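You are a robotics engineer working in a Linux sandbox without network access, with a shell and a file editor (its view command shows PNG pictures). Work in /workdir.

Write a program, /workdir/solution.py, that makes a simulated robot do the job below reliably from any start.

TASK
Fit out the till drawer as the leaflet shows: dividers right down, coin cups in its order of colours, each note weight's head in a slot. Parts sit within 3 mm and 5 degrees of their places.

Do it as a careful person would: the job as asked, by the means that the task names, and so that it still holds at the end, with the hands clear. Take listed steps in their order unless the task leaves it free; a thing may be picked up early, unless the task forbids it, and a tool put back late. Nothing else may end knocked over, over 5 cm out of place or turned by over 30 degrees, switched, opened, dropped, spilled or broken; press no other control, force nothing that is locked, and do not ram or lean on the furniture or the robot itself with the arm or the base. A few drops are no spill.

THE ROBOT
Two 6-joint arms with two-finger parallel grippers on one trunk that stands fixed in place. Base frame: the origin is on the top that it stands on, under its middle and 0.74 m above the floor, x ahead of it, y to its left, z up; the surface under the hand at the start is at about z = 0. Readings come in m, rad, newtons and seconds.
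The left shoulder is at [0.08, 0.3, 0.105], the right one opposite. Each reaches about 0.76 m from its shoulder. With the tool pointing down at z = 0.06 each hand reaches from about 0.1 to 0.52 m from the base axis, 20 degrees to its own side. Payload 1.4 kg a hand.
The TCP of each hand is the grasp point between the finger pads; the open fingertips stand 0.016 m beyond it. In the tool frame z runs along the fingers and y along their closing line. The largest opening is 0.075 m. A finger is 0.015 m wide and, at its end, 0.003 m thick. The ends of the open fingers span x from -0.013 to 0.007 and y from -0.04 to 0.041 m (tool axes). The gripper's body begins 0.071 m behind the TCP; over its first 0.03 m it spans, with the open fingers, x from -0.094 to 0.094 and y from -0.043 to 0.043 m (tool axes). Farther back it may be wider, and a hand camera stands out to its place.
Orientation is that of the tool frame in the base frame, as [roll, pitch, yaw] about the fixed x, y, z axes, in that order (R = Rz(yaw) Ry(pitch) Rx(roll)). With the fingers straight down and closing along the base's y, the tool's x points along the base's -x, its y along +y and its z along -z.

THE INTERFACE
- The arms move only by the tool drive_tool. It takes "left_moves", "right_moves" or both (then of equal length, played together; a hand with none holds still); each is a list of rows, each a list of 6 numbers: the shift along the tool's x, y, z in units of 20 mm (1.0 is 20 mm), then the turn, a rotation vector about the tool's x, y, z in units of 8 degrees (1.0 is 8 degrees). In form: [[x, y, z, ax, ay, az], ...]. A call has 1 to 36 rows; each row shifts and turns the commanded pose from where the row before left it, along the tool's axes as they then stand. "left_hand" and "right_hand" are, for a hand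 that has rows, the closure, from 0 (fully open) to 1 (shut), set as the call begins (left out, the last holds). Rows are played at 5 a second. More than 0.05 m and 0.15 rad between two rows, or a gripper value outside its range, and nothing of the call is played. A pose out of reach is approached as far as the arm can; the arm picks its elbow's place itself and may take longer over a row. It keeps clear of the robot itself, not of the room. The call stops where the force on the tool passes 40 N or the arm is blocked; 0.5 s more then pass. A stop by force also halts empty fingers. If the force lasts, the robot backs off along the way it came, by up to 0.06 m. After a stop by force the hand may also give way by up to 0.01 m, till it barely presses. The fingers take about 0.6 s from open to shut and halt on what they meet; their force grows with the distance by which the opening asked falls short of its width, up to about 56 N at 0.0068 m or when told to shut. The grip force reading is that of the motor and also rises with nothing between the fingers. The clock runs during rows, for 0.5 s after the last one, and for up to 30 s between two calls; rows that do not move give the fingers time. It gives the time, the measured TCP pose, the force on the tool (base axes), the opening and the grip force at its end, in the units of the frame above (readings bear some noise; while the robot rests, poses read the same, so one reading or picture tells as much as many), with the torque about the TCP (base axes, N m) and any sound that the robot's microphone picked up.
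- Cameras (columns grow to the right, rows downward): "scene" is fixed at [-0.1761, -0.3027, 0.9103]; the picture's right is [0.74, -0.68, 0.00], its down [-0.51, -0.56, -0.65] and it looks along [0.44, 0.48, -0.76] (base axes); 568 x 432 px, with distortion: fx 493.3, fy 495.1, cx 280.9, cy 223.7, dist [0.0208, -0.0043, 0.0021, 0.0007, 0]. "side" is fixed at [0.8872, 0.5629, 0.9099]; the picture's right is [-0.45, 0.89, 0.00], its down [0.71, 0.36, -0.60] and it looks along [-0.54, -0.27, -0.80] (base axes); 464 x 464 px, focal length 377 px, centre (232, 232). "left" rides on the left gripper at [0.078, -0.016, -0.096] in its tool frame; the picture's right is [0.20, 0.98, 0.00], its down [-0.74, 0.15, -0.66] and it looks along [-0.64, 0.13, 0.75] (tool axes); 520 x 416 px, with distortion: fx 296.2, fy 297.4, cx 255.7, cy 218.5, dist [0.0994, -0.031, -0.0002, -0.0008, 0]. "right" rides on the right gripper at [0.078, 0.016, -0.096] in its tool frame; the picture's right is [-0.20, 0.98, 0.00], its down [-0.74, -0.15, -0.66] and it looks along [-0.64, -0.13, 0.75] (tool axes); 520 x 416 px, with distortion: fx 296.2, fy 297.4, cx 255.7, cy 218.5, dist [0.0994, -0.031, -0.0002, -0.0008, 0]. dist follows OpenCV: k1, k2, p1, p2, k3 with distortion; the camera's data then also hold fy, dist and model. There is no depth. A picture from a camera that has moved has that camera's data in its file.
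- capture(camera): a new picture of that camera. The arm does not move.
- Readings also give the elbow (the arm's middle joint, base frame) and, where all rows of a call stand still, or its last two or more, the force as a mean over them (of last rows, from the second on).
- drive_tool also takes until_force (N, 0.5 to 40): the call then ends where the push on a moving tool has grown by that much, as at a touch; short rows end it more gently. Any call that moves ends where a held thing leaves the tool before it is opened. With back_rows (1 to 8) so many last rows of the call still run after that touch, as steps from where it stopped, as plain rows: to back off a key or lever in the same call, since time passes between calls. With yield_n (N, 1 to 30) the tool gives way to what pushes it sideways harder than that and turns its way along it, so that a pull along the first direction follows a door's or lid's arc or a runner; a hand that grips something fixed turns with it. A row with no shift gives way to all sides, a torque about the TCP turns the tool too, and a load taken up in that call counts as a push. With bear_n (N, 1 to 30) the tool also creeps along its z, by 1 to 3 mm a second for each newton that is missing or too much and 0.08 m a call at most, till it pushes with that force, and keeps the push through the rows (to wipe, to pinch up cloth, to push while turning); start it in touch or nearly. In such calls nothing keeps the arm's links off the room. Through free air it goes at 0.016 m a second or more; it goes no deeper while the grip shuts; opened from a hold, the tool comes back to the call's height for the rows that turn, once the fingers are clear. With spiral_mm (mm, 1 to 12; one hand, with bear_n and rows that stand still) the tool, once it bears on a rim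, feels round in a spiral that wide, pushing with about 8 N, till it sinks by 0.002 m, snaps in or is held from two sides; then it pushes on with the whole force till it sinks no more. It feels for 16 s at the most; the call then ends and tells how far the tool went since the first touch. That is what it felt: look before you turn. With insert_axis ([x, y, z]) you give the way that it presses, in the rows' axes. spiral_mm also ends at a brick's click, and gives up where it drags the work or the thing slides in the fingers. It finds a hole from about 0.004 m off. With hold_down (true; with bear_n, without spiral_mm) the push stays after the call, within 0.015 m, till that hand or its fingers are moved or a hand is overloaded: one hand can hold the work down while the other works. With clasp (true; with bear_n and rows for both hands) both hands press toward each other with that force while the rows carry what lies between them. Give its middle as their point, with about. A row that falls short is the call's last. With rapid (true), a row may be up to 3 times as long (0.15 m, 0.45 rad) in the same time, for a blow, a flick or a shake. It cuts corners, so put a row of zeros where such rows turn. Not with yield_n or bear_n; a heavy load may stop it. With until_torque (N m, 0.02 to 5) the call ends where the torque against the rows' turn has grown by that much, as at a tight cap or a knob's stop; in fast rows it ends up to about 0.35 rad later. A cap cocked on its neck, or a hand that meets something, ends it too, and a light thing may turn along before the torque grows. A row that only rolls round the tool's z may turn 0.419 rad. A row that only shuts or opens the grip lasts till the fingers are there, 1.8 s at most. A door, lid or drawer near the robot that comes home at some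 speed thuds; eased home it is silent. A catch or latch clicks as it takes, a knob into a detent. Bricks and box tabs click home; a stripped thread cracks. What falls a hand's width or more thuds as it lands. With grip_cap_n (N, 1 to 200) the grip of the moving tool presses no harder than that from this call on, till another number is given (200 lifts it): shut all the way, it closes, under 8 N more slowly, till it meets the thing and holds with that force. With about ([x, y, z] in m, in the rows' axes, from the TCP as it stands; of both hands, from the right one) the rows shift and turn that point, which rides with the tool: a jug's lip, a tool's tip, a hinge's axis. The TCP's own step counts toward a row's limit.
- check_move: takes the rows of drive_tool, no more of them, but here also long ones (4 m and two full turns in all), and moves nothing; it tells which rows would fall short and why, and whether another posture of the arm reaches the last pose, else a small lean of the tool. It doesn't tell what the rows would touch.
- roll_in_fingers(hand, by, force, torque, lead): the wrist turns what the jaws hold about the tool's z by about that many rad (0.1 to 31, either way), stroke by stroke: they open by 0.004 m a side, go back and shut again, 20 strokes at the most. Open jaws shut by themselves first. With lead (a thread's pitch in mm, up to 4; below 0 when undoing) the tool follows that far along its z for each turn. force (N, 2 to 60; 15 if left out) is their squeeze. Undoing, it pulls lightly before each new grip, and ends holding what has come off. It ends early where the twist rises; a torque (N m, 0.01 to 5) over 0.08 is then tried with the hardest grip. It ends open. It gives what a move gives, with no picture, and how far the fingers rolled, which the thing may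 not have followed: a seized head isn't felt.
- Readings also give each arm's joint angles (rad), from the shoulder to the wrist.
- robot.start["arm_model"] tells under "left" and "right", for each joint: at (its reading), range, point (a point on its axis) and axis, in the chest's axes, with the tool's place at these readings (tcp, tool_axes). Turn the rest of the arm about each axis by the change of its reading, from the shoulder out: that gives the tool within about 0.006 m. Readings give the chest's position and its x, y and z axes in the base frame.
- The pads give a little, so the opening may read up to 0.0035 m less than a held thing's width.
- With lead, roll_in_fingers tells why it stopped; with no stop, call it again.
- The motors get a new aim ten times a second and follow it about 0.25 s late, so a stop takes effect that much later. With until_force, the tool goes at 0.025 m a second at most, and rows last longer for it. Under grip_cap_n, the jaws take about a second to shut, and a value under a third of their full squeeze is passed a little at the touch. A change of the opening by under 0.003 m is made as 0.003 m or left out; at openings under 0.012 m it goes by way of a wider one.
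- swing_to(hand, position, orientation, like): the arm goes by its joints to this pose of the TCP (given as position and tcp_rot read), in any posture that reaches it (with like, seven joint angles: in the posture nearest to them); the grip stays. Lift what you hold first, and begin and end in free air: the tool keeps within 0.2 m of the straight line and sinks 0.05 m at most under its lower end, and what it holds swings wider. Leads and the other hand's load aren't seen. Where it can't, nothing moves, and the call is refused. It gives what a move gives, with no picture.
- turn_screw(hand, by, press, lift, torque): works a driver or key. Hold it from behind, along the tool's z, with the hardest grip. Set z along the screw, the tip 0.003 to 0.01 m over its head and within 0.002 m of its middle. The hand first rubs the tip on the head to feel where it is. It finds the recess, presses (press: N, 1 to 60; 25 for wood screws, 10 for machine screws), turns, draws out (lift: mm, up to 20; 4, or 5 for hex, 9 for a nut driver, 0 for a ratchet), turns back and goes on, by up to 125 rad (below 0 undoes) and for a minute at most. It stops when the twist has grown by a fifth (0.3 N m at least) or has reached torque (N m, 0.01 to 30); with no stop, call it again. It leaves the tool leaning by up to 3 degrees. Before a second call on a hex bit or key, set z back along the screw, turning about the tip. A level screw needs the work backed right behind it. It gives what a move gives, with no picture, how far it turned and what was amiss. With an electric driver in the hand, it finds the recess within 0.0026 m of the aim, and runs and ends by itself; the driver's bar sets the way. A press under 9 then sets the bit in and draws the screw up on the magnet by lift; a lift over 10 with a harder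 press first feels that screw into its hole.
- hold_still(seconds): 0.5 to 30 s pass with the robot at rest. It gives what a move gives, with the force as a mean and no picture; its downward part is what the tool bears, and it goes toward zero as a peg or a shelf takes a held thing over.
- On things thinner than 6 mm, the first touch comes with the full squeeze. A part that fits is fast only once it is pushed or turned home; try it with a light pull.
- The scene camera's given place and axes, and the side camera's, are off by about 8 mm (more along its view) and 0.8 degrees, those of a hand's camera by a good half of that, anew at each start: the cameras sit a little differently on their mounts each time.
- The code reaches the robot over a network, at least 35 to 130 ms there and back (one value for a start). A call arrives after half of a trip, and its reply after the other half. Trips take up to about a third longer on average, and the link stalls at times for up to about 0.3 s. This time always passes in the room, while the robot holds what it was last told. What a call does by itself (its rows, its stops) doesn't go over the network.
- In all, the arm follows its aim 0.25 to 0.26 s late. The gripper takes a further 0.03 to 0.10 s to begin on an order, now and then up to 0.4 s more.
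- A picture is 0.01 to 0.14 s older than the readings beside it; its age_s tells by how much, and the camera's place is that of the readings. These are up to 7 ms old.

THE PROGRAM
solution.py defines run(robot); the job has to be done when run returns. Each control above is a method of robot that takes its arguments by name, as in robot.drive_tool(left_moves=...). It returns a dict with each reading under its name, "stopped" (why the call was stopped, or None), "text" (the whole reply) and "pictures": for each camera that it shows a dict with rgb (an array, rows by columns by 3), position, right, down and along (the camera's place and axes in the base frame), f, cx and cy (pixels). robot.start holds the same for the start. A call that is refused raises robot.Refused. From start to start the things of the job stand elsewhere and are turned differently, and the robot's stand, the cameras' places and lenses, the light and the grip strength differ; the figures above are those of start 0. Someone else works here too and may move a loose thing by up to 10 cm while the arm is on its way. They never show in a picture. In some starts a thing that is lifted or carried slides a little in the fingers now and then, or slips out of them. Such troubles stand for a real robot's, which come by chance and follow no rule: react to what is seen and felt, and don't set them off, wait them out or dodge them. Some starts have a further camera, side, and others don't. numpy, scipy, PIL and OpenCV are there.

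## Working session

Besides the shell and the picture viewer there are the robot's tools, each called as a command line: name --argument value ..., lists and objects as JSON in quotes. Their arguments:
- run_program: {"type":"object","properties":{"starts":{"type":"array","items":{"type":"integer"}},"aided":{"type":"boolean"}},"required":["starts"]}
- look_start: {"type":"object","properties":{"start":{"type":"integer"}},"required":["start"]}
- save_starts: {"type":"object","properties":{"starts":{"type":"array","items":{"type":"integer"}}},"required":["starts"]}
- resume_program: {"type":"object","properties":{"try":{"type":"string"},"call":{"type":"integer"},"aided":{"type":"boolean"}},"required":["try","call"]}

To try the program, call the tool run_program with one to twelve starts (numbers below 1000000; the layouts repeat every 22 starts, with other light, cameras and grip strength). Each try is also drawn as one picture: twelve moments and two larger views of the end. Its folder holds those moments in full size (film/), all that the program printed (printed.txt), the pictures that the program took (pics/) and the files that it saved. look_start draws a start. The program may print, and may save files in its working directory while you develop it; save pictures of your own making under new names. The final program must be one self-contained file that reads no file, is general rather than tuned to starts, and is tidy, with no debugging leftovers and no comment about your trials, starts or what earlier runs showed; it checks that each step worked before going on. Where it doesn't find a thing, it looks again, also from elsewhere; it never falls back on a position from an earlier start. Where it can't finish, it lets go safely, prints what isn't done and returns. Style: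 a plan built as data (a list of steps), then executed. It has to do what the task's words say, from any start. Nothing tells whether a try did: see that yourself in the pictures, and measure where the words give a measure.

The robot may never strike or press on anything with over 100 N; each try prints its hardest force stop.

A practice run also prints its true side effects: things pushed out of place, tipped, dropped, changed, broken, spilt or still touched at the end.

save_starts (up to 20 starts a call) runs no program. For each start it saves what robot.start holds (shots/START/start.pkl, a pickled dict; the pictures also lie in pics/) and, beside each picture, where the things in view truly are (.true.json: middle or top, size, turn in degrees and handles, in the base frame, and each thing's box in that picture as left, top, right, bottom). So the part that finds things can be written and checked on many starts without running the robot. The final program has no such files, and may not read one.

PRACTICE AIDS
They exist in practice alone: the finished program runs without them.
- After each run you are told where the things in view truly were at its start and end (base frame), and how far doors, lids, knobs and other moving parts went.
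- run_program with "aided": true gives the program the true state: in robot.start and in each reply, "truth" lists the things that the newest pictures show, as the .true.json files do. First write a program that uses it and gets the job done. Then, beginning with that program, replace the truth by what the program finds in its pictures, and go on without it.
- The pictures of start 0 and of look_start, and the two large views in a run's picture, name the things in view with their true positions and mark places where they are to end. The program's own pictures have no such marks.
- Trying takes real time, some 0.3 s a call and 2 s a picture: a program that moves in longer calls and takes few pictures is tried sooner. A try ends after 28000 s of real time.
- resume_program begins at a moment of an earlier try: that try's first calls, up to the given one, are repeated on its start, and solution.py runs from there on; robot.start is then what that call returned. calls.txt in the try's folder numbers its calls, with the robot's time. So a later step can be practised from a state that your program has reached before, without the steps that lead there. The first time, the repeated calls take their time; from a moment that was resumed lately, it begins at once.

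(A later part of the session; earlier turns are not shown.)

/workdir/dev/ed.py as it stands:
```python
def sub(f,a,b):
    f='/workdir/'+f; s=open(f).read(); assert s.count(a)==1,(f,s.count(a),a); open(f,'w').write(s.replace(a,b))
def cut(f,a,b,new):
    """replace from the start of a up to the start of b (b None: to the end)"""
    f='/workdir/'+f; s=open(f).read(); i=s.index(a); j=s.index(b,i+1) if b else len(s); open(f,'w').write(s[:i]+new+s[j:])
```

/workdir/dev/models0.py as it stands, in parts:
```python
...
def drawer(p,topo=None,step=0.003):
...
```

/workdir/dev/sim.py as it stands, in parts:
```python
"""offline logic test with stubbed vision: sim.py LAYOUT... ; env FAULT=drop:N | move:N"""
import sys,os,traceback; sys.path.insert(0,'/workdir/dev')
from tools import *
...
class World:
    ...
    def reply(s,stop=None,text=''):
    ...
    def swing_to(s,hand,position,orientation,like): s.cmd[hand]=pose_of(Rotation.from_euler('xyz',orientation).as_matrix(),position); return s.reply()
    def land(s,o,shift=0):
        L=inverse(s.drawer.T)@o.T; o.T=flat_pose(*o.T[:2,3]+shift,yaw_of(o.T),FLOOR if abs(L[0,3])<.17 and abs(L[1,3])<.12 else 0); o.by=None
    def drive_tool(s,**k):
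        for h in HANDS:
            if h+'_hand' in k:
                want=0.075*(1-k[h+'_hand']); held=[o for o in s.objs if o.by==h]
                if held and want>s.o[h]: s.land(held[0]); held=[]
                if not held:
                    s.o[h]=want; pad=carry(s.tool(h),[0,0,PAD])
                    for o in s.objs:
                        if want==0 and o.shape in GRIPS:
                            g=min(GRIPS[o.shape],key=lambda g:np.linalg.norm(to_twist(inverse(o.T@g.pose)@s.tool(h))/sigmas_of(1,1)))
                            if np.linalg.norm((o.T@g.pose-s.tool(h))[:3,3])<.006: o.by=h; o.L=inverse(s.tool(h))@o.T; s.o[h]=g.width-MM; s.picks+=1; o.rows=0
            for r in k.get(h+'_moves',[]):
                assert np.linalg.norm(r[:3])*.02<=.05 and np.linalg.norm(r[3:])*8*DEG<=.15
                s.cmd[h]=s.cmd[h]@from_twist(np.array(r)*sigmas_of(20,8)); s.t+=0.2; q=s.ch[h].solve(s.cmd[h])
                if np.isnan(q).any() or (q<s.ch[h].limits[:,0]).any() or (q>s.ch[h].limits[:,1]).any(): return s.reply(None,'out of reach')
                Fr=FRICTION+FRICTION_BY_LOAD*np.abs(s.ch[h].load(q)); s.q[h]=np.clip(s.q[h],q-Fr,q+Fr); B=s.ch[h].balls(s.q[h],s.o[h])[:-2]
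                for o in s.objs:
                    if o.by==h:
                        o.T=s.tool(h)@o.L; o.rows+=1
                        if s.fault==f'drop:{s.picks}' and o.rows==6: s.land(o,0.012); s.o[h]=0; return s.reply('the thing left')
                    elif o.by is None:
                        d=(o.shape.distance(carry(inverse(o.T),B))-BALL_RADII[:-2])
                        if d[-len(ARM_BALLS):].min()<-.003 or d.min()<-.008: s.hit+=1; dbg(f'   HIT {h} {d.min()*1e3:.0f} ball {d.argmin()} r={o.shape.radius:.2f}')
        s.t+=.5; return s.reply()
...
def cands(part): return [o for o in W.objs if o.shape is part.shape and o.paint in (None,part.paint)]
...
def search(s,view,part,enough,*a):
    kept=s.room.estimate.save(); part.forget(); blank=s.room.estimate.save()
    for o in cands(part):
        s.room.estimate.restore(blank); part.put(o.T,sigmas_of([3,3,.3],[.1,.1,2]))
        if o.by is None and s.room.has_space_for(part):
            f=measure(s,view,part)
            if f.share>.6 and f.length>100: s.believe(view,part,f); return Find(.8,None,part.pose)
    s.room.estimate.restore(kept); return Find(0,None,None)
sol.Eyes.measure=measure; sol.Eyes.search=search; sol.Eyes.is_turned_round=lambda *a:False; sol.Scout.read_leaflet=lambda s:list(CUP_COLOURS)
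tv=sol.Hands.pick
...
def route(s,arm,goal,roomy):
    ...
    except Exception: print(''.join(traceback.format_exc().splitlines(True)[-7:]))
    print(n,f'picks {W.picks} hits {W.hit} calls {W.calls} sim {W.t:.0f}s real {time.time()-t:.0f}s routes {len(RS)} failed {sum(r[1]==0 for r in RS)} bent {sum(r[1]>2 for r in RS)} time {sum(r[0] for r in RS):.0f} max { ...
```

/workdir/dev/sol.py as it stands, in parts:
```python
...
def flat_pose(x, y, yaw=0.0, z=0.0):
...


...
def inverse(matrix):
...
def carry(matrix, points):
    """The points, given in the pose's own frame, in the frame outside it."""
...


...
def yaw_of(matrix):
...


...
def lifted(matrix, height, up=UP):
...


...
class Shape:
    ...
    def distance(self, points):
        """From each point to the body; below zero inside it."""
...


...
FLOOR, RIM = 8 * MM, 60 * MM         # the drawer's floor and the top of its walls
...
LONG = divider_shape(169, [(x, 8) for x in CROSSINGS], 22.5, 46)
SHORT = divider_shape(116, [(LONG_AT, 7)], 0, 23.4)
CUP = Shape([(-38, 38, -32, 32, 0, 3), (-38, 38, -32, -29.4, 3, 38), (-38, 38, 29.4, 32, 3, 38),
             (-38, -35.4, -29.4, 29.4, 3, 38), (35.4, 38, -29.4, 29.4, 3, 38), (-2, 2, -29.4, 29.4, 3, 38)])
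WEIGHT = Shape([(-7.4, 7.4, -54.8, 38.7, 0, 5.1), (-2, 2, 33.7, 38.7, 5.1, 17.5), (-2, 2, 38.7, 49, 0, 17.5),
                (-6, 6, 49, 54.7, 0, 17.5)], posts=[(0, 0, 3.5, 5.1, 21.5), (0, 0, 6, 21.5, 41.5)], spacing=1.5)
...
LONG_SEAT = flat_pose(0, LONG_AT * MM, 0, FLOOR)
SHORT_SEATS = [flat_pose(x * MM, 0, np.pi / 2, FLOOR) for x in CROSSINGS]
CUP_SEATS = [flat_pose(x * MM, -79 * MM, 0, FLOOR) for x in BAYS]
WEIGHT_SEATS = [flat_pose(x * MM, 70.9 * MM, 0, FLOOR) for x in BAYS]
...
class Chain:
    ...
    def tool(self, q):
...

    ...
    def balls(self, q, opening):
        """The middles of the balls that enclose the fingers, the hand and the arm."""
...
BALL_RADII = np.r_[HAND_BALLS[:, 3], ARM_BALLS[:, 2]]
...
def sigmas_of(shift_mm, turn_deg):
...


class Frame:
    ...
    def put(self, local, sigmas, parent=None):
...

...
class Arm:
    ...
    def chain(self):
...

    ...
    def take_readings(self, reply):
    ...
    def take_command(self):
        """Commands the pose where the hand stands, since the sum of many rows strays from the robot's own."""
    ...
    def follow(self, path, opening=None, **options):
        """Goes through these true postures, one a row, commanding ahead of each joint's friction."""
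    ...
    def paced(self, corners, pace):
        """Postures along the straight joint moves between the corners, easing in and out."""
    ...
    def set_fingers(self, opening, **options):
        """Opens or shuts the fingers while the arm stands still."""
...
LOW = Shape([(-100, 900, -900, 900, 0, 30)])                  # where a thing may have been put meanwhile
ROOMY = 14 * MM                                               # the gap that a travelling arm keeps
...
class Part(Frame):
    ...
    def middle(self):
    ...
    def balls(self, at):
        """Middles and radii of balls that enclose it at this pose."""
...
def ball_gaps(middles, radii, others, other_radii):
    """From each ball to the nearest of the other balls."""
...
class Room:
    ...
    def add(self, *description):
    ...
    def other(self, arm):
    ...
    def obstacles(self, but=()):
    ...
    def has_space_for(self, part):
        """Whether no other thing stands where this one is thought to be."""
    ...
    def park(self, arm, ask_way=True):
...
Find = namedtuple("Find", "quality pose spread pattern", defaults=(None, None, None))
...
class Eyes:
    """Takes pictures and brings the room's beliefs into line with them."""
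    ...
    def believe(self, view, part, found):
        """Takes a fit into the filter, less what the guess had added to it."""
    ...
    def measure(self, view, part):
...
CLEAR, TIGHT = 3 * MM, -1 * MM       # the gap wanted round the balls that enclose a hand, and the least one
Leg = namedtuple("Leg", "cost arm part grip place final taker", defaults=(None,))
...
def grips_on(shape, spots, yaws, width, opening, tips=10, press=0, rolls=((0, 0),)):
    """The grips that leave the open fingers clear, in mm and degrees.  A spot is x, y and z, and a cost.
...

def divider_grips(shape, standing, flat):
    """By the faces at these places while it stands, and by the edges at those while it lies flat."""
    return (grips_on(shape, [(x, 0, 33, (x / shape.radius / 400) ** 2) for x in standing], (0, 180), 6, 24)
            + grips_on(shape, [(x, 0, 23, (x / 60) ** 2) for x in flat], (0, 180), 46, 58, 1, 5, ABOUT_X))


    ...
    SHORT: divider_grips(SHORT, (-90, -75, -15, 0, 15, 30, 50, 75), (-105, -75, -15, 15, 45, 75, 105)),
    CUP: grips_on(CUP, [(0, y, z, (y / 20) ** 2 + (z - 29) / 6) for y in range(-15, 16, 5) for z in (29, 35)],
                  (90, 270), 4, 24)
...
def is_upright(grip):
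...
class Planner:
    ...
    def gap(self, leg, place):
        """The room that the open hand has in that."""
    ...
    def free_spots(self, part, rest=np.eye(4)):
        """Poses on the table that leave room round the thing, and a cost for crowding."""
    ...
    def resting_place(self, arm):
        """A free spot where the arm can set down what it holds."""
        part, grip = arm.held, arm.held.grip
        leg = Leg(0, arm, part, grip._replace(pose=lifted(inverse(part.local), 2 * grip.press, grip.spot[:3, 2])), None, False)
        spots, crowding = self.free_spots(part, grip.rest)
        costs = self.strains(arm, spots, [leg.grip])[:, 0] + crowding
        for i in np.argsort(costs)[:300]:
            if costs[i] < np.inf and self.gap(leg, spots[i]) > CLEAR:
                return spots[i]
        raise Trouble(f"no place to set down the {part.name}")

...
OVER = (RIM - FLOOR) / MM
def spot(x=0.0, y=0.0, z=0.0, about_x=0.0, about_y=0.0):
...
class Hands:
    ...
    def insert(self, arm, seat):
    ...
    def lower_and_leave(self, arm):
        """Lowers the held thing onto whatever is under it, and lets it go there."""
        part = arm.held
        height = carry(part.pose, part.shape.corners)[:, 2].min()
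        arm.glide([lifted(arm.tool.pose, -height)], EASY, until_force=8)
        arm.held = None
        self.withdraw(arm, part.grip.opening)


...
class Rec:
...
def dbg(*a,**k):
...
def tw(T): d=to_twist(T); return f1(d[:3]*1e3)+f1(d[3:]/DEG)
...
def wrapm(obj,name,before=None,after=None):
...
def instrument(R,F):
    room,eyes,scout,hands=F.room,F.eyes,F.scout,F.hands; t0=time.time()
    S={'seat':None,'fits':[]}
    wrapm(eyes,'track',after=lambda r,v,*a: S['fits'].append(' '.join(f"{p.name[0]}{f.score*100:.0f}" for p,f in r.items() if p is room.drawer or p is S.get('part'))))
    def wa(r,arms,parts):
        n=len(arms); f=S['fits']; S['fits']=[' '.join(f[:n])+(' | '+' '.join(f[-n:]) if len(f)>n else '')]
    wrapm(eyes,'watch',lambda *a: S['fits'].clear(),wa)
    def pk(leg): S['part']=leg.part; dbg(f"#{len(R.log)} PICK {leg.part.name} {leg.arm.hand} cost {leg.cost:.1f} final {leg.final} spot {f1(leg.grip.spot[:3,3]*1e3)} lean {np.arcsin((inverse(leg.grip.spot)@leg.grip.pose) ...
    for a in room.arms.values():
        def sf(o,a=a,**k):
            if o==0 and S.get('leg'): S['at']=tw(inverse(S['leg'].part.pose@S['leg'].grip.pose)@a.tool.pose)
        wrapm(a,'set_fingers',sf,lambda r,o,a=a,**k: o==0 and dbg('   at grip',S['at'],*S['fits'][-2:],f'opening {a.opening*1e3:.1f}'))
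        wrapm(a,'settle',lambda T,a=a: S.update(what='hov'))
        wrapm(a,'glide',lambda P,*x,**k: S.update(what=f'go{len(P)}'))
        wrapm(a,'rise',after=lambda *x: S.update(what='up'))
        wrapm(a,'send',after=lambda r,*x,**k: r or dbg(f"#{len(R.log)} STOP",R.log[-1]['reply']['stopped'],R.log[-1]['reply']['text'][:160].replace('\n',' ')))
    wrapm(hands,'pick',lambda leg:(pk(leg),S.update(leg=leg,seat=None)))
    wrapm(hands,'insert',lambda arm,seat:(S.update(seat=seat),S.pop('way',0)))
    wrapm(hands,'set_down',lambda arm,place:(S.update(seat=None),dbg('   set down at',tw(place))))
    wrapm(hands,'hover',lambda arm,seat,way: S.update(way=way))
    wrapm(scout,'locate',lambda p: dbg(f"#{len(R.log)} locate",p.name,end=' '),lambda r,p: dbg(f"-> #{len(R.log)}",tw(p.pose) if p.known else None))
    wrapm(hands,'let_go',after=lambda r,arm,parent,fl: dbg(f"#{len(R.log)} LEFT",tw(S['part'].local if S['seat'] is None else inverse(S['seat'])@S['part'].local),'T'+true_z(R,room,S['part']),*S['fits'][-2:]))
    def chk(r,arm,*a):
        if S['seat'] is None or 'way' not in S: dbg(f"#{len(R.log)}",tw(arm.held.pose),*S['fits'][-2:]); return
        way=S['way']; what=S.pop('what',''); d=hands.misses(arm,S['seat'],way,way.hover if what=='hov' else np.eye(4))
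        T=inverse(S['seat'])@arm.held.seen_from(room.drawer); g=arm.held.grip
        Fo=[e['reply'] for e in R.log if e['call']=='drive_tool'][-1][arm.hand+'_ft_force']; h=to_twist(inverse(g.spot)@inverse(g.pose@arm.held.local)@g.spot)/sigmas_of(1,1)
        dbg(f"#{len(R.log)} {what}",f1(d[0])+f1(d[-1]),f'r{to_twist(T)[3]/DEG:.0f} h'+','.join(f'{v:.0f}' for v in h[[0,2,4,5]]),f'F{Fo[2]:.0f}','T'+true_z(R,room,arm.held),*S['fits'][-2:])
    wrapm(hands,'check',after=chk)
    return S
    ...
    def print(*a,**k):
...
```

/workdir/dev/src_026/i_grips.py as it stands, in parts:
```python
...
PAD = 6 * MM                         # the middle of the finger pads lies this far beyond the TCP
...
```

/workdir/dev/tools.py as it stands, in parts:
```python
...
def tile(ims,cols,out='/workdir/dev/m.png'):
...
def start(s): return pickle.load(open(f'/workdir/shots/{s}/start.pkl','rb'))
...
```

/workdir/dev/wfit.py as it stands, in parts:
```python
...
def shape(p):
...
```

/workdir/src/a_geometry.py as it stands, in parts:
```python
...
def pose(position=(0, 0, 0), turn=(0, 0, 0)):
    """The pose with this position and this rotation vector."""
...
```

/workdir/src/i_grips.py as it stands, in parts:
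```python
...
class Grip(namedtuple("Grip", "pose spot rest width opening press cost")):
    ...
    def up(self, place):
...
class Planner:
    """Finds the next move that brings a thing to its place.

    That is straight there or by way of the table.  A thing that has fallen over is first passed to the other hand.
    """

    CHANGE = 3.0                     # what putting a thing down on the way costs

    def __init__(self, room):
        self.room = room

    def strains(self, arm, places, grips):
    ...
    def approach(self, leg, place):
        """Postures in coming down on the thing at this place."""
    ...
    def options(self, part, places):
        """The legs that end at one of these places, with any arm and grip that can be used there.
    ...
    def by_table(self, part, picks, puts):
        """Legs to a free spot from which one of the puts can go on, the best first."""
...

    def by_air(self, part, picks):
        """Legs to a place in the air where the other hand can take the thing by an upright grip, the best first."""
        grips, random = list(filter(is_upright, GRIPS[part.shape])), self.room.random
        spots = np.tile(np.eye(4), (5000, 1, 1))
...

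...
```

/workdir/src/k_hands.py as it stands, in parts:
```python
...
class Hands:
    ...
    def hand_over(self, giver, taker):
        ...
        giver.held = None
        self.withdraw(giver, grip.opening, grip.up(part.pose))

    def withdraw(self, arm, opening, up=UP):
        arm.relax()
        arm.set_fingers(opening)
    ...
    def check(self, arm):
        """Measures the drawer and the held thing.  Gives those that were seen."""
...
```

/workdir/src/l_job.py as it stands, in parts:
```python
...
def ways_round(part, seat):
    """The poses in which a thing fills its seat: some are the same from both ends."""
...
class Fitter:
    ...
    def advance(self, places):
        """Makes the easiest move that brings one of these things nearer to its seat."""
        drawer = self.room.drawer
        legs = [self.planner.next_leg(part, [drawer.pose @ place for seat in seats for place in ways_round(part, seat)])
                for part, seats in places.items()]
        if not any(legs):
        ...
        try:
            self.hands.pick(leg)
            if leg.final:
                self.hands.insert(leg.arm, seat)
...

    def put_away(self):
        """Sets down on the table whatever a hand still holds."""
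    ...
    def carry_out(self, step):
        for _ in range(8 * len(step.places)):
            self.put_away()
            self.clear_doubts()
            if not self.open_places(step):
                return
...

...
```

```bash
cd /workdir; cat > /tmp/e2.py <<'EOF'
import sys; sys.path.insert(0,'/workdir/dev')
from ed import *
sub('src/i_grips.py','''        part, grip = arm.held, arm.held.grip
        leg = Leg(0, arm, part, grip._replace(pose=lifted(inverse(part.local), 2 * grip.press, grip.spot[:3, 2])), None, False)
        spots, crowding = self.free_spots(part, grip.rest)
''','''        part = arm.held
        leg = Leg(0, arm, part, part.grip._replace(pose=inverse(part.local)), None, False)
        spots, crowding = self.free_spots(part, part.grip.rest)
''')
sub('src/i_grips.py','self.gap(leg, spots[i]) > CLEAR:\n                return','self.gap(leg, lifted(spots[i], leg.grip.press)) > CLEAR:\n                return')
cut('src/i_grips.py','def divider_grips','    CUP: grips_on','''def along(places, height, scale):
    """Spots on a divider; they cost the more, the farther they are from its middle."""
    return [(x, 0, height, (x / scale) ** 2) for x in places]


ABOUT_X, ABOUT_Y = ((90, 0), (-90, 0)), ((0, 90), (0, -90))
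GRIPS = {
    LONG: grips_on(LONG, along((-110, -60, -42, -22, 22, 42, 60, 110), 33, 60), (0, 180), 6, 24)
    + grips_on(LONG, along((-150, -115, -55, -25, 25, 55, 115, 150), 23, 80), (0, 180), 46, 58, 1, 5, ABOUT_X),
    SHORT: grips_on(SHORT, along((-90, -75, -15, 0, 15, 30, 50, 75), 33, 50), (0, 180), 6, 24)
    + grips_on(SHORT, along((-105, -75, -15, 15, 45, 75, 105), 23, 80), (0, 180), 46, 58, 1, 5, ABOUT_X),
''')
sub('dev/inst.py','after=lambda r,arm,parent,fl:','after=lambda r,arm,parent,pl:')
sub('dev/inst.py',"wrapm(hands,'pick',lambda leg:","wrapm(hands,'hand_over',lambda g,t: dbg(f'#{len(R.log)} HAND OVER at',tw(t.place)))\n    wrapm(hands,'grasp',lambda leg:")
# sim
sub('dev/sim.py','pad=carry(s.tool(h),[0,0,PAD])','')
sub('dev/sim.py','<.006: o.by','<.008: o.by')
cut('dev/sim.py','    def land(','    def drive_tool','''    def land(s,o,shift=0,rest=None):
        L=inverse(s.drawer.T)@o.T; inside=abs(L[0,3])<.17 and abs(L[1,3])<.12
        if rest is None:
            rest=max((g.rest for g in GRIPS[o.shape]),key=lambda r:r[2,:3]@o.T[2,:3]); B=o.T@inverse(rest)
            o.T=flat_pose(*B[:2,3]+shift,yaw_of(B),FLOOR if inside else 0)@rest
        else:
            rng=np.random.default_rng(s.picks)
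            for k in range(2000):
                T=flat_pose(*o.T[:2,3]+rng.normal(0,.03+k*1e-4,2),rng.uniform(0,7))@rest; P=carry(T,o.shape.sharp.points)
                if all(p is o or p.shape.distance(carry(inverse(p.T),P)).min()>.002 for p in s.objs) and P[:,0].min()>.12: break
            o.T=T; dbg('   LAID at',tw(T))
        o.by=None
''')
sub('dev/sim.py',"s.o[h]=0; return s.reply('the thing left')\n","""s.o[h]=0; return s.reply('the thing left')
                        if s.fault.startswith('lay') and str(s.picks) in s.fault[4:].split(',') and o.rows==22:
                            rs=[g.rest for g in GRIPS[o.shape] if not is_upright(g)]; s.land(o,0,rs[np.random.randint(len(rs))]); s.o[h]=0; return s.reply('the thing left')
""")
sub('dev/sim.py',"return Find(.8,None,part.pose)","return Find(.8,part.pose)")
sub('dev/sim.py',"if o.by is None and s.room.has_space_for(part):","if o.by is None and (o.T[2,2]>.8) and s.room.has_space_for(part):")
sub('dev/sim.py',"return Find(0,None,None)","return Find(0)")
sub('dev/sim.py',"sol.Eyes.is_turned_round=lambda *a:False;","""sol.Eyes.is_turned=lambda *a:False
sol.Eyes.guess_fallen=lambda s,view,part,around:[Find(0,o.T,np.diag(sigmas_of(3,3)**2),None) for o in cands(part) if o.by is None and np.linalg.norm(o.T[:2,3]-around[:2])<.25]
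def rate(s,view,part,pattern):
    f=measure(s,view,part)
    if f.score<.5 or f.share<.6 or not s.room.has_space_for(part): return 0
    s.believe(view,part,f); return .7
sol.Eyes.rate=rate;""")
EOF
python /tmp/e2.py && ./build.sh dev/rec.py dev/inst.py; export OMP_NUM_THREADS=1 OPENBLAS_NUM_THREADS=1; python - <<'EOF'
import sys; sys.path.insert(0,'dev')
from sol import *
import collections
for sh,n in ((LONG,'long'),(SHORT,'short'),(CUP,'cup'),(WEIGHT,'w')):
    c=collections.Counter(tuple(np.round(g.rest[2,:3]).astype(int).tolist()) for g in GRIPS[sh]); print(n,dict(c))
    for g in GRIPS[sh][::37]:
        if not is_upright(g): print('  ',np.round((g.rest@g.spot)[:3,3]*1e3),np.round(g.spot[:3,1]),np.round((g.rest@g.pose)[2,2],2))
EOF
(FAULT=lay:1,5,9,14,19 timeout 560 python dev/sim.py 0 > /tmp/s0.txt 2>&1 & FAULT=lay:1,4,10,15,20 timeout 560 python dev/sim.py 5 > /tmp/s5.txt 2>&1; wait); cat /tmp/s0.txt /tmp/s5.txt
```

```text
long {(0, 0, 1): 154, (0, 1, 0): 186, (0, -1, 0): 186}
   [-115.    0.    3.] [ 0.  0. -1.] -0.99
   [-55.   0.   3.] [-0.  0.  1.] -0.91
   [25.  0.  3.] [-0.  0.  1.] -0.85
   [115.   0.   3.] [ 0.  0. -1.] -0.99
   [150.   0.   3.] [-0.  0.  1.] -0.99
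   [-115.    0.    3.] [0. 0. 1.] -1.0
   [-55.   0.   3.] [-0.  0. -1.] -0.96
   [25.  0.  3.] [-0.  0. -1.] -0.77
   [115.   0.   3.] [0. 0. 1.] -0.96
   [150.   0.   3.] [-0.  0. -1.] -0.96
short {(0, 0, 1): 166, (0, 1, 0): 166, (0, -1, 0): 166}
   [-105.    0.    3.] [-0.  0.  1.] -0.96
   [-15.   0.   3.] [ 0.  0. -1.] -0.96
   [15.  0.  3.] [-0.  0.  1.] -0.77
   [75.  0.  3.] [-0.  0.  1.] -0.67
   [-105.    0.    3.] [0. 0. 1.] -0.77
   [-75.   0.   3.] [-0.  0. -1.] -0.91
   [15.  0.  3.] [0. 0. 1.] -0.99
   [45.  0.  3.] [-0.  0. -1.] -1.0
   [105.   0.   3.] [0. 0. 1.] -0.96
cup {(0, 0, 1): 230, (0, 0, -1): 78, (0, 1, 0): 78, (1, 0, 0): 78, (0, -1, 0): 78, (-1, 0, 0): 78}
   [-0.  0. 24.] [ 0. -1. -0.] -0.91
   [20.  0. 24.] [-0.  1.  0.] -0.77
   [-20.   0.  61.] [-0.  0.  1.] -0.67
   [20.  0. 61.] [ 0.  0. -1.] -0.85
   [  0. -15.  73.] [ 0. -0. -1.] -0.96
   [ 0. 15. 73.] [0. 0. 1.] -1.0
   [-20.  -0.  61.] [-0.  0. -1.] -0.96
   [20. -0. 61.] [0. 0. 1.] -0.85
   [ -0. -15.  73.] [ 0. -0.  1.] -0.67
   [-0.  0. 73.] [ 0. -0.  1.] -0.77
w {(0, 0, 1): 310, (-1, 0, 0): 43, (1, 0, 0): 43}
   [-18. -35.   7.] [ 0.  0. -1.] -0.77
   [ 18. -45.   7.] [ 0. -0. -1.] -0.96
the long divider: the long divider slipped out of the left hand; trying again
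the long divider: no hand can make the next move; trying again
the long divider: no hand can make the next move; trying again
the long divider: no hand can make the next move; trying again
the long divider: no hand can make the next move; trying again
the long divider: no hand can make the next move; trying again
the long divider: no hand can make the next move; trying again
the long divider: no hand can make the next move; trying again
Not done: the long divider, the short dividers, the coin cups, the note weights (too many tries failed).
0 picks 3 hits 0 calls 149 sim 231s real 64s routes 38 failed 0 bent 1 time 3 max 0.2 detour [0.    0.    0.    0.    0.047]
the long divider: the long divider slipped out of the left hand; trying again
the long divider: the long divider slipped out of the right hand; trying again
the short dividers: the short divider slipped out of the left hand; trying again
the coin cups: the yellow cup slipped out of the right hand; trying again
the coin cups: no hand can make the next move; trying again
the coin cups: no hand can make the next move; trying again
the coin cups: no hand can make the next move; trying again
the coin cups: no hand can make the next move; trying again
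the coin cups: no hand can make the next move; trying again
the coin cups: no hand can make the next move; trying again
the coin cups: no hand can make the next move; trying again
Not done: the coin cups, the note weights (too many tries failed).
5 picks 19 hits 0 calls 647 sim 1165s real 162s routes 110 failed 0 bent 18 time 11 max 0.3 detour [0.064 0.107 0.286 0.342 0.422]
```

```bash
cd /workdir; grep -v "^#[0-9]* \(hov\|go\|\[\)" /tmp/sim/0/dbg.txt | cut -c1-170 | head -n 30; echo; grep -v "^#[0-9]* \(hov\|go\|\[\)" /tmp/sim/5/dbg.txt | cut -c1-170 | grep -v "at grip" | sed -n 3,90p
```

```text
#52 locate drawer -> #55 [355.9 309.9 -0.0][0.0 -0.0 -95.0]
#55 locate rack -> #58 [331.9 662.0 -0.0][0.0 -0.0 -81.0]
#58 PICK long divider left cost 3.0 final True spot [-22.0 0.0 33.0] lean -32 t=6
   at grip [-0.0 0.1 0.1][-0.0 -0.0 0.0] l70 opening 5.0
   LAID at [305.4 822.2 3.0][89.8 6.2 6.2]
#66 >> the long divider: the long divider slipped out of the left hand; trying again
#66 locate long divider -> #75 [305.3 822.2 3.0][89.8 6.2 6.2]
#75 PICK long divider left cost 8.8 final False spot [-55.0 0.0 23.0] lean 16 t=10
   at grip [-1.3 -0.1 4.9][0.0 0.0 0.0] l70 opening 45.0
#83 HAND OVER at [294.3 -50.5 186.8][60.5 -5.7 10.0]
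#91 PICK long divider right cost 0.0 final False spot [22.0 0.0 33.0] lean -8 t=11
   at grip [-0.5 0.4 0.1][-0.0 -0.1 -0.1] l70 opening 5.0
   set down at [380.0 -280.1 0.0][0.0 0.0 0.0]
#125 LEFT [380.0 -280.3 -0.2][0.1 0.1 -0.0] T? d0 l70 d0 l70
#125 >> the long divider: no hand can make the next move; trying again
#125 locate long divider -> #130 [380.5 -280.2 -0.3][0.1 0.0 0.0]
#130 >> the long divider: no hand can make the next move; trying again
#130 locate long divider -> #133 [380.8 -280.8 -0.1][0.0 -0.0 -0.0]
#133 >> the long divider: no hand can make the next move; trying again
#133 locate long divider -> #136 [380.8 -280.8 -0.1][0.0 -0.0 -0.0]
#136 >> the long divider: no hand can make the next move; trying again
#136 locate long divider -> #139 [380.8 -280.8 -0.1][0.0 -0.0 -0.0]
#139 >> the long divider: no hand can make the next move; trying again
#139 locate long divider -> #143 [380.8 -280.8 -0.1][0.0 -0.0 -0.0]
#143 >> the long divider: no hand can make the next move; trying again
#143 locate long divider -> #146 [380.8 -280.9 -0.0][0.0 -0.0 -0.0]
#146 >> the long divider: no hand can make the next move; trying again
#146 >> Not done: the long divider, the short dividers, the coin cups, the note weights (too many tries failed).

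#58 PICK long divider left cost 1.1 final True spot [22.0 0.0 33.0] lean -16 t=6
   LAID at [298.6 507.9 3.0][-88.3 -20.5 20.5]
#66 >> the long divider: the long divider slipped out of the left hand; trying again
#66 locate long divider -> #76 [298.6 507.9 3.0][-88.3 -20.6 20.5]
#76 PICK long divider left cost 6.7 final False spot [-115.0 0.0 23.0] lean -0 t=11
#85 HAND OVER at [265.3 63.9 181.4][-17.1 56.5 -115.4]
#92 PICK long divider right cost 0.0 final False spot [22.0 0.0 33.0] lean -24 t=12
   set down at [280.0 -514.9 0.0][0.0 0.0 180.0]
#126 LEFT [280.0 -515.3 -0.2][-0.0 -0.0 180.0] T? d0 l70 d70 l70
#128 PICK long divider right cost 1.7 final True spot [22.0 0.0 33.0] lean -16 t=16
   LAID at [311.5 -545.2 3.0][-28.7 -111.0 111.0]
#136 >> the long divider: the long divider slipped out of the right hand; trying again
#136 locate long divider -> #145 [311.4 -545.2 2.9][-28.7 -111.0 111.0]
#145 PICK long divider right cost 4.3 final False spot [25.0 0.0 23.0] lean -0 t=19
#153 HAND OVER at [308.8 -11.5 144.3][-34.8 10.9 -35.2]
#160 PICK long divider left cost 0.0 final False spot [-60.0 0.0 33.0] lean -32 t=20
   set down at [255.0 560.2 0.0][0.0 0.0 20.0]
#195 LEFT [255.1 560.4 -0.2][-0.1 0.0 20.0] T? d0 l70 d70 l70
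#198 PICK long divider left cost 1.3 final True spot [-22.0 0.0 33.0] lean -16 t=25
#229 LEFT [0.1 -0.0 0.0][0.0 -0.0 0.0] T? d70 l70 d70 l70
#231 PICK short divider left cost 0.9 final True spot [0.0 0.0 33.0] lean -16 t=28
#268 LEFT [0.1 0.2 0.0][0.0 0.0 0.0] T? d70 s70 d70 s70
#270 PICK short divider left cost 0.9 final True spot [0.0 0.0 33.0] lean -16 t=31
#308 LEFT [0.1 0.2 0.0][0.0 0.0 0.0] T? d70 s70 d70 s70
#310 PICK short divider left cost 1.1 final True spot [0.0 0.0 33.0] lean -16 t=33
   LAID at [525.5 445.7 3.0][82.2 -43.5 -43.5]
#318 >> the short dividers: the short divider slipped out of the left hand; trying again
#318 locate short divider -> #324 [525.4 445.7 3.0][82.2 -43.5 -43.5]
#324 PICK short divider left cost 5.2 final False spot [-15.0 0.0 23.0] lean -0 t=37
#332 HAND OVER at [373.8 105.0 265.3][68.3 -104.9 -36.6]
#339 PICK short divider right cost 0.0 final False spot [30.0 0.0 33.0] lean 32 t=38
   set down at [230.0 -514.9 0.0][0.0 0.0 180.0]
#374 LEFT [230.1 -514.5 -0.2][0.1 0.0 -180.0] T? d0 s70 d0 s70
#377 PICK short divider right cost 5.0 final True spot [30.0 0.0 33.0] lean -0 t=42
#415 LEFT [-0.0 -0.3 0.0][-0.0 0.0 0.0] T? d70 s70 d70 s70
#415 locate white cup -> #420 [362.0 -372.0 0.0][0.0 -0.0 -15.0]
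#420 PICK white cup right cost 1.1 final True spot [0.0 0.0 29.0] lean -8 t=55
#449 LEFT [0.2 0.1 -0.0][-0.0 0.0 0.0] T? d70 w70 d70 w70
#449 locate yellow cup -> #454 [231.0 -394.0 -0.0][0.0 -0.0 57.0]
#454 PICK yellow cup right cost 3.9 final True spot [0.0 10.0 29.0] lean -0 t=68
   LAID at [175.8 -436.6 38.0][-98.0 -44.9 -98.0]
#462 >> the coin cups: the yellow cup slipped out of the right hand; trying again
#462 locate yellow cup -> #472 [175.7 -436.6 38.0][-98.0 -44.9 -98.0]
#472 locate red cup -> #475 [283.0 -204.0 -0.0][0.0 0.0 -86.0]
#475 PICK red cup right cost 6.2 final False spot [0.0 0.0 29.0] lean -8 t=89
   set down at [105.0 -14.9 0.0][0.0 0.0 0.0]
#504 LEFT [105.1 -14.7 -0.0][-0.0 -0.0 -0.0] T? d70 r70 d70 r70
#507 PICK red cup left cost 0.9 final True spot [0.0 0.0 29.0] lean -8 t=98
#538 LEFT [0.0 0.1 -0.0][-0.0 0.0 -0.0] T? d70 r70 d70 r70
#538 locate blue cup -> #544 [179.0 -231.0 -0.0][-0.0 -0.0 137.0]
#544 PICK blue cup right cost 6.6 final False spot [-6.0 0.0 24.0] lean -8 t=114
   set down at [355.0 -439.9 0.0][0.0 0.0 100.0]
#572 LEFT [355.0 -439.9 -0.0][-0.0 -0.0 100.0] T? d0 b70 d70 b70
#574 PICK blue cup right cost 1.1 final True spot [0.0 0.0 29.0] lean -16 t=121
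#603 LEFT [-0.1 0.0 0.0][-0.0 -0.0 -0.0] T? d70 b70 d70 b70
#603 >> the coin cups: no hand can make the next move; trying again
#603 locate yellow cup #610 STOP None out of reach
-> #614 [175.7 -436.9 37.9][-98.0 -45.0 -98.1]
#614 >> the coin cups: no hand can make the next move; trying again
#614 locate yellow cup -> #621 [175.7 -436.7 37.8][-98.0 -44.9 -98.0]
#621 >> the coin cups: no hand can make the next move; trying again
#621 locate yellow cup -> #627 [175.9 -436.6 37.9][-98.0 -44.9 -98.0]
#627 >> the coin cups: no hand can make the next move; trying again
#627 locate yellow cup -> #633 [175.5 -436.8 37.9][-98.0 -44.9 -98.0]
#633 >> the coin cups: no hand can make the next move; trying again
#633 locate yellow cup -> #639 [175.6 -436.9 37.9][-98.0 -44.9 -98.0]
#639 >> the coin cups: no hand can make the next move; trying again
#639 locate yellow cup -> #645 [175.7 -436.9 37.8][-98.0 -45.0 -98.0]
#645 >> the coin cups: no hand can make the next move; trying again
#645 >> Not done: the coin cups, the note weights (too many tries failed).
```

```bash
cd /workdir; cat > /tmp/e3.py <<'EOF'
import sys; sys.path.insert(0,'/workdir/dev')
from ed import *
cut('src/i_grips.py','    def by_air(',None,'''    def by_air(self, part, picks, puts):
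        """Legs to a place in the air where the other hand can take the thing by an upright grip, the best first.

        That has to be the grip of one of the puts, unless the thing is so far held by its side.
        """
        grips, random = list(filter(is_upright, GRIPS[part.shape])), self.room.random
        spots = np.tile(np.eye(4), (5000, 1, 1))
        spots[:, :3, :3] = Rotation.from_quat(random.normal(size=(len(spots), 4))).as_matrix()
        spots[:, :3, 3] = random.uniform((0.22, -0.12, 0.14), (0.42, 0.12, 0.3), (len(spots), 3))
        for pick in picks[:12]:
            arm, strains = self.room.other(pick.arm), self.strains(pick.arm, spots, [pick.grip])
            easy, otherwise = np.argsort(strains[:, 0])[:300], np.inf if is_upright(pick.grip) else 2 * self.CHANGE
            onward = [min([put.cost for put in puts if put.arm is arm and put.grip is grip] + [grip.cost + otherwise])
                      for grip in grips]
            costs = strains[easy] + self.strains(arm, spots[easy], grips) + onward
            for k in np.argsort(costs.min(0)):
                if costs[:, k].min() < np.inf and self.keep_apart(pick, Leg(0, arm, part, grips[k], np.eye(4), False)):
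                    pass

    def next_leg(self, part, goals):
        pass
''')
EOF
echo skip
```

```text
skip
```

```bash
cd /workdir; cat > /tmp/e3.py <<'EOF'
import sys; sys.path.insert(0,'/workdir/dev')
from ed import *
cut('src/i_grips.py','    def by_air(',None,'''    def by_air(self, pick, puts):
        """Legs to a place in the air where the other hand can take the thing by an upright grip, the best first.

        That has to be the grip of one of the puts, unless the thing is so far held by its side.
        """
        arm, random = self.room.other(pick.arm), self.room.random
        spots = np.tile(np.eye(4), (5000, 1, 1))
        spots[:, :3, :3] = Rotation.from_quat(random.normal(size=(len(spots), 4))).as_matrix()
        spots[:, :3, 3] = random.uniform((0.22, -0.12, 0.14), (0.42, 0.12, 0.3), (len(spots), 3))
        spots = spots[np.argsort(self.strains(pick.arm, spots, [pick.grip])[:, 0])[:250]]
        grips = list(filter(is_upright, GRIPS[pick.part.shape]))
        otherwise = np.inf if is_upright(pick.grip) else 2 * self.CHANGE
        onward = [min([put.cost for put in puts if put.arm is arm and put.grip is grip] + [grip.cost + otherwise])
                  for grip in grips]
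        costs = pick.cost + self.strains(pick.arm, spots, [pick.grip]) + self.strains(arm, spots, grips) + onward
        for k in np.argsort(costs.min(0)):
            for i in np.argsort(costs[:, k])[:2]:
                taker = Leg(0, arm, pick.part, grips[k], spots[i], False)
                if costs[i, k] < np.inf and self.can_pass(pick, taker):
                    yield pick._replace(cost=costs[i, k] + self.CHANGE, place=spots[i], final=False, taker=taker)

    def can_pass(self, giver, taker):
        """Whether the two arms and the thing between them keep clear of each other and of all else."""
        place, part, radii = taker.place, taker.part, 1.25 * BALL_RADII
        bodies = [leg.arm.chain.balls(self.approach(leg, place), leg.grip.opening) for leg in (giver, taker)]
        return (all(ball_gaps(moving, radii, still[0], radii).min() > CLEAR for moving, still in (bodies, bodies[::-1]))
                and all(shape.distance(carry(inverse(at), part.balls(place)[0])).min() > 0.06
                        for shape, at in self.room.obstacles([part]) + [(LOW, np.eye(4))])
                and min(self.gap(giver, place), self.gap(taker, place)) > ROOMY)

    def next_leg(self, part, goals):
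        """The first leg of the best way to one of the goals, with the cost of the whole way, or None."""
        picks = [Leg(0, arm, part, part.grip, part.pose, True) for arm in self.room.arms.values() if arm.held is part]
        picks, puts = picks or self.options(part, [part.pose]), self.options(part, goals)
        upright = [pick for pick in picks if is_upright(pick.grip)]
        ways = [put._replace(cost=pick.cost + put.cost - put.grip.cost) for pick in upright for put in puts
                if pick.arm is put.arm and pick.grip is put.grip]
        if upright and puts and all(way.cost > 2 * self.CHANGE for way in ways):
            ways += itertools.islice(self.by_table(part, upright, puts), 1)
        if not ways:
            passes = (next(self.by_air(pick, puts), None) for pick in picks[:30])
            ways += itertools.islice(filter(None, passes), 4)
        return min(ways, key=lambda way: way.cost, default=None)
''')
sub('src/i_grips.py','''That is straight there or by way of the table.  A thing that has fallen over is first passed to the other hand.''',
'''That is straight there, or by way of the table or, as for a thing that has fallen over, of the other hand.''')
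sub('src/l_job.py','''        drawer = self.room.drawer
        legs = [self''','''        drawer = self.room.drawer
        places = {part: seats for part, seats in places.items() if part.grip} or places
        legs = [self''')
sub('src/l_job.py','''            self.hands.pick(leg)
''','''            if leg.arm.held is None:
                self.hands.pick(leg)
''')
sub('src/l_job.py','''        for _ in range(8 * len(step.places)):
            self.put_away()
''','''        self.put_away()
        for _ in range(10 * len(step.places)):
''')
sub('src/k_hands.py','''        self.withdraw(giver, grip.opening, grip.up(part.pose))
''','''        self.withdraw(giver, grip.opening, grip.up(part.pose))
        self.room.park(giver)
        self.check(taker.arm)
''')
EOF
python /tmp/e3.py && ./build.sh dev/rec.py dev/inst.py
cat > dev/plana.py <<'EOF'
"""planner test for lying parts: plana.py LAYOUT N"""
import sys; a=sys.argv[1:]; sys.argv=sys.argv[:1]
exec(open('/workdir/dev/sim.py').read())
import collections
for n in map(int,a[1:]):
    W=World(n,''); F=sol._Fitter(W); room=F.room; room.surveyed=True; rng=np.random.default_rng(n); used=set()
    for p in room.parts:
        o=[o for o in cands(p) if id(o) not in used][0]; used.add(id(o)); p.put(o.T,sigmas_of(1,1))
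    for p,seats in ((room.dividers[0],[LONG_SEAT]),(room.dividers[1],SHORT_SEATS),(room.cups['red'],CUP_SEATS[:1]),(room.weights[0],WEIGHT_SEATS)):
        keep=p.local; res=[]; t=time.time()
        goals=[room.drawer.pose@pl for s in seats for pl in ways_round(p,s)]
        for k in range(int(a[0])):
            rs=[g.rest for g in GRIPS[p.shape] if not is_upright(g)]; rest=rs[rng.integers(len(rs))]
            for j in range(3000):
                u=rng.uniform(); T=flat_pose(*(u*keep[:2,3]+(1-u)*goals[0][:2,3]+rng.normal(0,.03+j*1e-4,2)),rng.uniform(0,7))@rest; P=carry(T,p.shape.sharp.points)
                if all(s.distance(carry(inverse(at),P)).min()>.002 for s,at in room.obstacles([p])) and min(np.linalg.norm(P[:,:2]-ar.chain.base[:2],axis=1).min() for ar in room.arms.values())>.06: break
            p.local=T; picks=F.planner.options(p,[T]); leg=F.planner.next_leg(p,goals); s=''
            while leg is not None and leg.taker and len(s)<4:
                s+='H'; tk=leg.taker; tk.arm.held=p; p.grip=tk.grip; p.local=tk.place; leg=F.planner.next_leg(p,goals); tk.arm.held=p.grip=None
            s+=('D' if leg.final else 'T') if leg is not None else '!' if picks else 'nopick'
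            res.append(s+('' if s[-1] in 'DT' else f"{np.round(rest[2,:3]).astype(int)}{np.round(T[:2,3],2)}"))
        p.local=keep; print(n,p.name,' '.join(res),f'{time.time()-t:.0f}s',flush=True)
EOF
export OMP_NUM_THREADS=1 OPENBLAS_NUM_THREADS=1; (timeout 560 python dev/plana.py 8 0 3 > /tmp/s0.txt 2>&1 & timeout 560 python dev/plana.py 8 5 10 > /tmp/s5.txt 2>&1; wait); cat /tmp/s0.txt /tmp/s5.txt
```

```text
0 long divider H![ 0 -1  0][0.38 0.87] HD H![0 1 0][0.27 0.81] nopick[0 1 0][0.37 0.84] HD H![0 1 0][0.2  0.55] HD H![0 1 0][0.26 0.84] 19s
0 short divider H![ 0 -1  0][0.42 0.52] nopick[ 0 -1  0][0.37 0.49] nopick[ 0 -1  0][0.38 0.54] H![ 0 -1  0][0.13 0.52] H![ 0 -1  0][0.16 0.56] nopick[0 1 0][0.39 0.49] H![ 0 -1  0][0.3  0.81] HT 13s
0 red cup HD HD HT HT HT HT HT HT 31s
0 note weight nopick[1 0 0][0.52 0.23] nopick[-1  0  0][0.56 0.11] HT nopick[1 0 0][0.53 0.16] nopick[-1  0  0][0.54 0.32] nopick[1 0 0][0.5  0.27] nopick[1 0 0][0.53 0.25] nopick[-1  0  0][0.58 0.08] 8s
Traceback (most recent call last):
  File "/workdir/dev/plana.py", line 8, in <module>
    o=[o for o in cands(p) if id(o) not in used][0]; used.add(id(o)); p.put(o.T,sigmas_of(1,1))
      ~~~~~~~~~~~~~~~~~~~~~~~~~~~~~~~~~~~~~~~~~~^^^
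IndexError: list index out of range
5 long divider HD HD HD HD HD HD HD HD 17s
5 short divider HD HD HD HD HD HT HD HD 17s
5 red cup HD HD HD HD HD HD HD HD 20s
5 note weight HD HD HD nopick[-1  0  0][ 0.52 -0.17] nopick[1 0 0][ 0.46 -0.03] nopick[-1  0  0][ 0.6 -0.2] nopick[1 0 0][ 0.58 -0.22] nopick[-1  0  0][ 0.47 -0.08] 12s
10 long divider HT nopick[ 0 -1  0][0.5  0.69] HT HT HT nopick[0 1 0][0.3  0.77] HT HT 14s
10 short divider nopick[0 1 0][0.27 0.76] HT HT HT HT nopick[ 0 -1  0][0.29 0.79] HT HT 19s
10 red cup HD HD HD HT HD HT HD HD 24s
10 note weight HT HT HT HT HT HT nopick[-1  0  0][0.51 0.08] HT 36s
```

```bash
cd /workdir; grep -H "slipped" runs/*/printed.txt | cut -c1-150; ls runs | cut -d_ -f1 | uniq -c | tail -n 12 | tr '\n' ' '
```

```text
runs/024_start2/printed.txt:the short dividers: the short divider slipped out of the left hand; trying again
runs/025_start1/printed.txt:the coin cups: the white cup slipped out of the left hand; trying again
runs/026_start67/printed.txt:the coin cups: the blue cup slipped out of the right hand; trying again
runs/026_start68/printed.txt:the short dividers: the short divider slipped out of the left hand; trying again
runs/026_start88/printed.txt:the short dividers: the short divider slipped out of the left hand; trying again
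      1 015       1 016       1 017       1 018       1 019       1 020       1 021       2 022       2 023       6 024      12 025      12 026 
```

```bash
cd /workdir; cat > /tmp/e4.py <<'EOF'
import sys; sys.path.insert(0,'/workdir/dev')
from ed import *
sub('src/i_grips.py','''        That has to be the grip of one of the puts, unless the thing is so far held by its side.
''','''        The grips of the puts are preferred.
''')
sub('src/i_grips.py','''        otherwise = np.inf if is_upright(pick.grip) else 2 * self.CHANGE
        onward = [min([put.cost for put in puts if put.arm is arm and put.grip is grip] + [grip.cost + otherwise])
''','''        onward = [min([put.cost for put in puts if put.arm is arm and put.grip is grip] + [grip.cost + 2 * self.CHANGE])
''')
sub('src/i_grips.py','''            passes = (next(self.by_air(pick, puts), None) for pick in picks[:30])
            ways += itertools.islice(filter(None, passes), 4)
''','''            givers = [pick for pick in picks if not is_upright(pick.grip) or any(put.arm is not pick.arm for put in puts)]
            ways += itertools.islice(filter(None, (next(self.by_air(pick, puts), None) for pick in givers[:30])), 4)
''')
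EOF
python /tmp/e4.py
cat > dev/fault.py <<'EOF'

# dev: lets go of chosen things on their way, to practise the recovery
_instrument=instrument
def instrument(R,F):
    S=_instrument(R,F); room=F.room
    rng=np.random.default_rng(int(abs(R.start['pictures']['scene']['position'][0])*1e5))
    todo={(LONG,SHORT):rng.integers(0,4),(CUP,):rng.integers(0,4),(WEIGHT,):rng.integers(0,3)}; seen={k:set() for k in todo}
    travel=room.travel
    def trav(arm,goal,*a,**k):
        p=arm.held
        for key in todo:
            if p is not None and p.shape in key and p not in seen[key]:
                seen[key].add(p)
                if len(seen[key])-1==todo[key]:
                    corners=room.route(arm,goal,ROOMY)
                    if corners is None: break
                    path=arm.paced(corners,.022); n=int(rng.integers(2,max(3,min(len(path)-2,16))))
                    arm.take_command(); arm.follow(path[:n]); arm.held=None
                    arm.follow(path[n:n+2],min(p.grip.width+.012,.075)); at=p.pose
                    arm.set_fingers(0); arm.held=p; dbg(f'#{len(R.log)} FAULT drop {p.name} row {n}/{len(path)}',tw(at))
                    arm.take_readings(R.log[-1]['reply'])
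        return travel(arm,goal,*a,**k)
    room.travel=trav
    return S
EOF
./build.sh dev/rec.py dev/inst.py; export OMP_NUM_THREADS=1 OPENBLAS_NUM_THREADS=1; (timeout 560 python dev/plana.py 8 0 > /tmp/s0.txt 2>&1 & FAULT=lay:1,6,12,17,22 timeout 560 python dev/sim.py 5 > /tmp/s5.txt 2>&1; wait); cat /tmp/s0.txt /tmp/s5.txt
```

```text
0 long divider H![ 0 -1  0][0.38 0.87] HD HHT nopick[0 1 0][0.37 0.84] HD ![0 1 0][0.2  0.55] HD H![0 1 0][0.26 0.84] 18s
0 short divider HHD nopick[ 0 -1  0][0.37 0.49] nopick[ 0 -1  0][0.38 0.54] H![ 0 -1  0][0.13 0.52] HHT nopick[0 1 0][0.39 0.49] H![ 0 -1  0][0.3  0.81] HT 15s
0 red cup HD HD HT HT HT HT HT HT 30s
0 note weight nopick[1 0 0][0.52 0.23] nopick[-1  0  0][0.56 0.11] HT nopick[1 0 0][0.53 0.16] nopick[-1  0  0][0.54 0.32] nopick[1 0 0][0.5  0.27] nopick[1 0 0][0.53 0.25] nopick[-1  0  0][0.58 0.08] 8s
the long divider: the long divider slipped out of the left hand; trying again
the short dividers: the short divider slipped out of the left hand; trying again
the coin cups: the red cup slipped out of the left hand; trying again
the note weights: the note weight slipped out of the right hand; trying again
the note weights: the note weight slipped out of the right hand; trying again
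The drawer is fitted out.
5 picks 24 hits 0 calls 762 sim 1361s real 157s routes 117 failed 0 bent 11 time 13 max 0.3 detour [0.076 0.084 0.085 0.105 0.194]
```

run_program --starts '[88]' --aided true

```text
start 88: the program ran to its end; ended at 1535 s after 690 calls; force stops 0; side effects: none; picture: runs/027_start88/film.png
truly, at the start (base frame, m): till drawer middle [0.343, 0.311, 0.033], turned -95.0 degrees; long divider middle [0.321, 0.736, 0.029], turned 9.0 degrees; short divider middle [0.329, 0.687, 0.029], turned 9.0 degrees; short divider middle [0.336, 0.637, 0.029], turned 9.0 degrees; short divider middle [0.344, 0.588, 0.029], turned 9.0 degrees; coin cup middle [0.337, -0.126, 0.019], turned 120.0 degrees; coin cup middle [0.177, -0.001, 0.019], turned -17.0 degrees; coin cup middle [0.186, -0.118, 0.019], turned -144.0 degrees; coin cup middle [0.311, 0.048, 0.019], turned 8.0 degrees; note weight middle [0.556, 0.067, 0.021], turned -103.0 degrees; note weight middle [0.462, 0.019, 0.021], turned -89.0 degrees; note weight middle [0.551, -0.062, 0.021], turned 110.0 degrees; note weight middle [0.498, -0.171, 0.021], turned -53.0 degrees; till drawer leaflet middle [0.685, 0.342, 0.133], turned -90.0 degrees; divider rack middle [0.332, 0.662, 0.009], turned -81.0 degrees
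truly, at the end (base frame, m): till drawer middle [0.343, 0.311, 0.033], turned -95.0 degrees; long divider middle [0.313, 0.314, 0.031], turned 85.0 degrees; short divider middle [0.363, 0.393, 0.031], turned -5.0 degrees; short divider middle [0.348, 0.226, 0.031], turned -5.0 degrees; short divider middle [0.356, 0.31, 0.031], turned -5.0 degrees; coin cup middle [0.288, 0.443, 0.027], turned -95.0 degrees; coin cup middle [0.281, 0.359, 0.027], turned 85.0 degrees; coin cup middle [0.273, 0.275, 0.027], turned -95.0 degrees; coin cup middle [0.265, 0.191, 0.027], turned 85.0 degrees; note weight middle [0.43, 0.345, 0.029], turned -95.0 degrees; note weight middle [0.423, 0.261, 0.029], turned -96.0 degrees; note weight middle [0.44, 0.429, 0.029], turned -96.0 degrees; note weight middle [0.415, 0.178, 0.029], turned -95.0 degrees; divider rack middle [0.332, 0.662, 0.009], turned -81.0 degrees
The drawer is fitted out.
```

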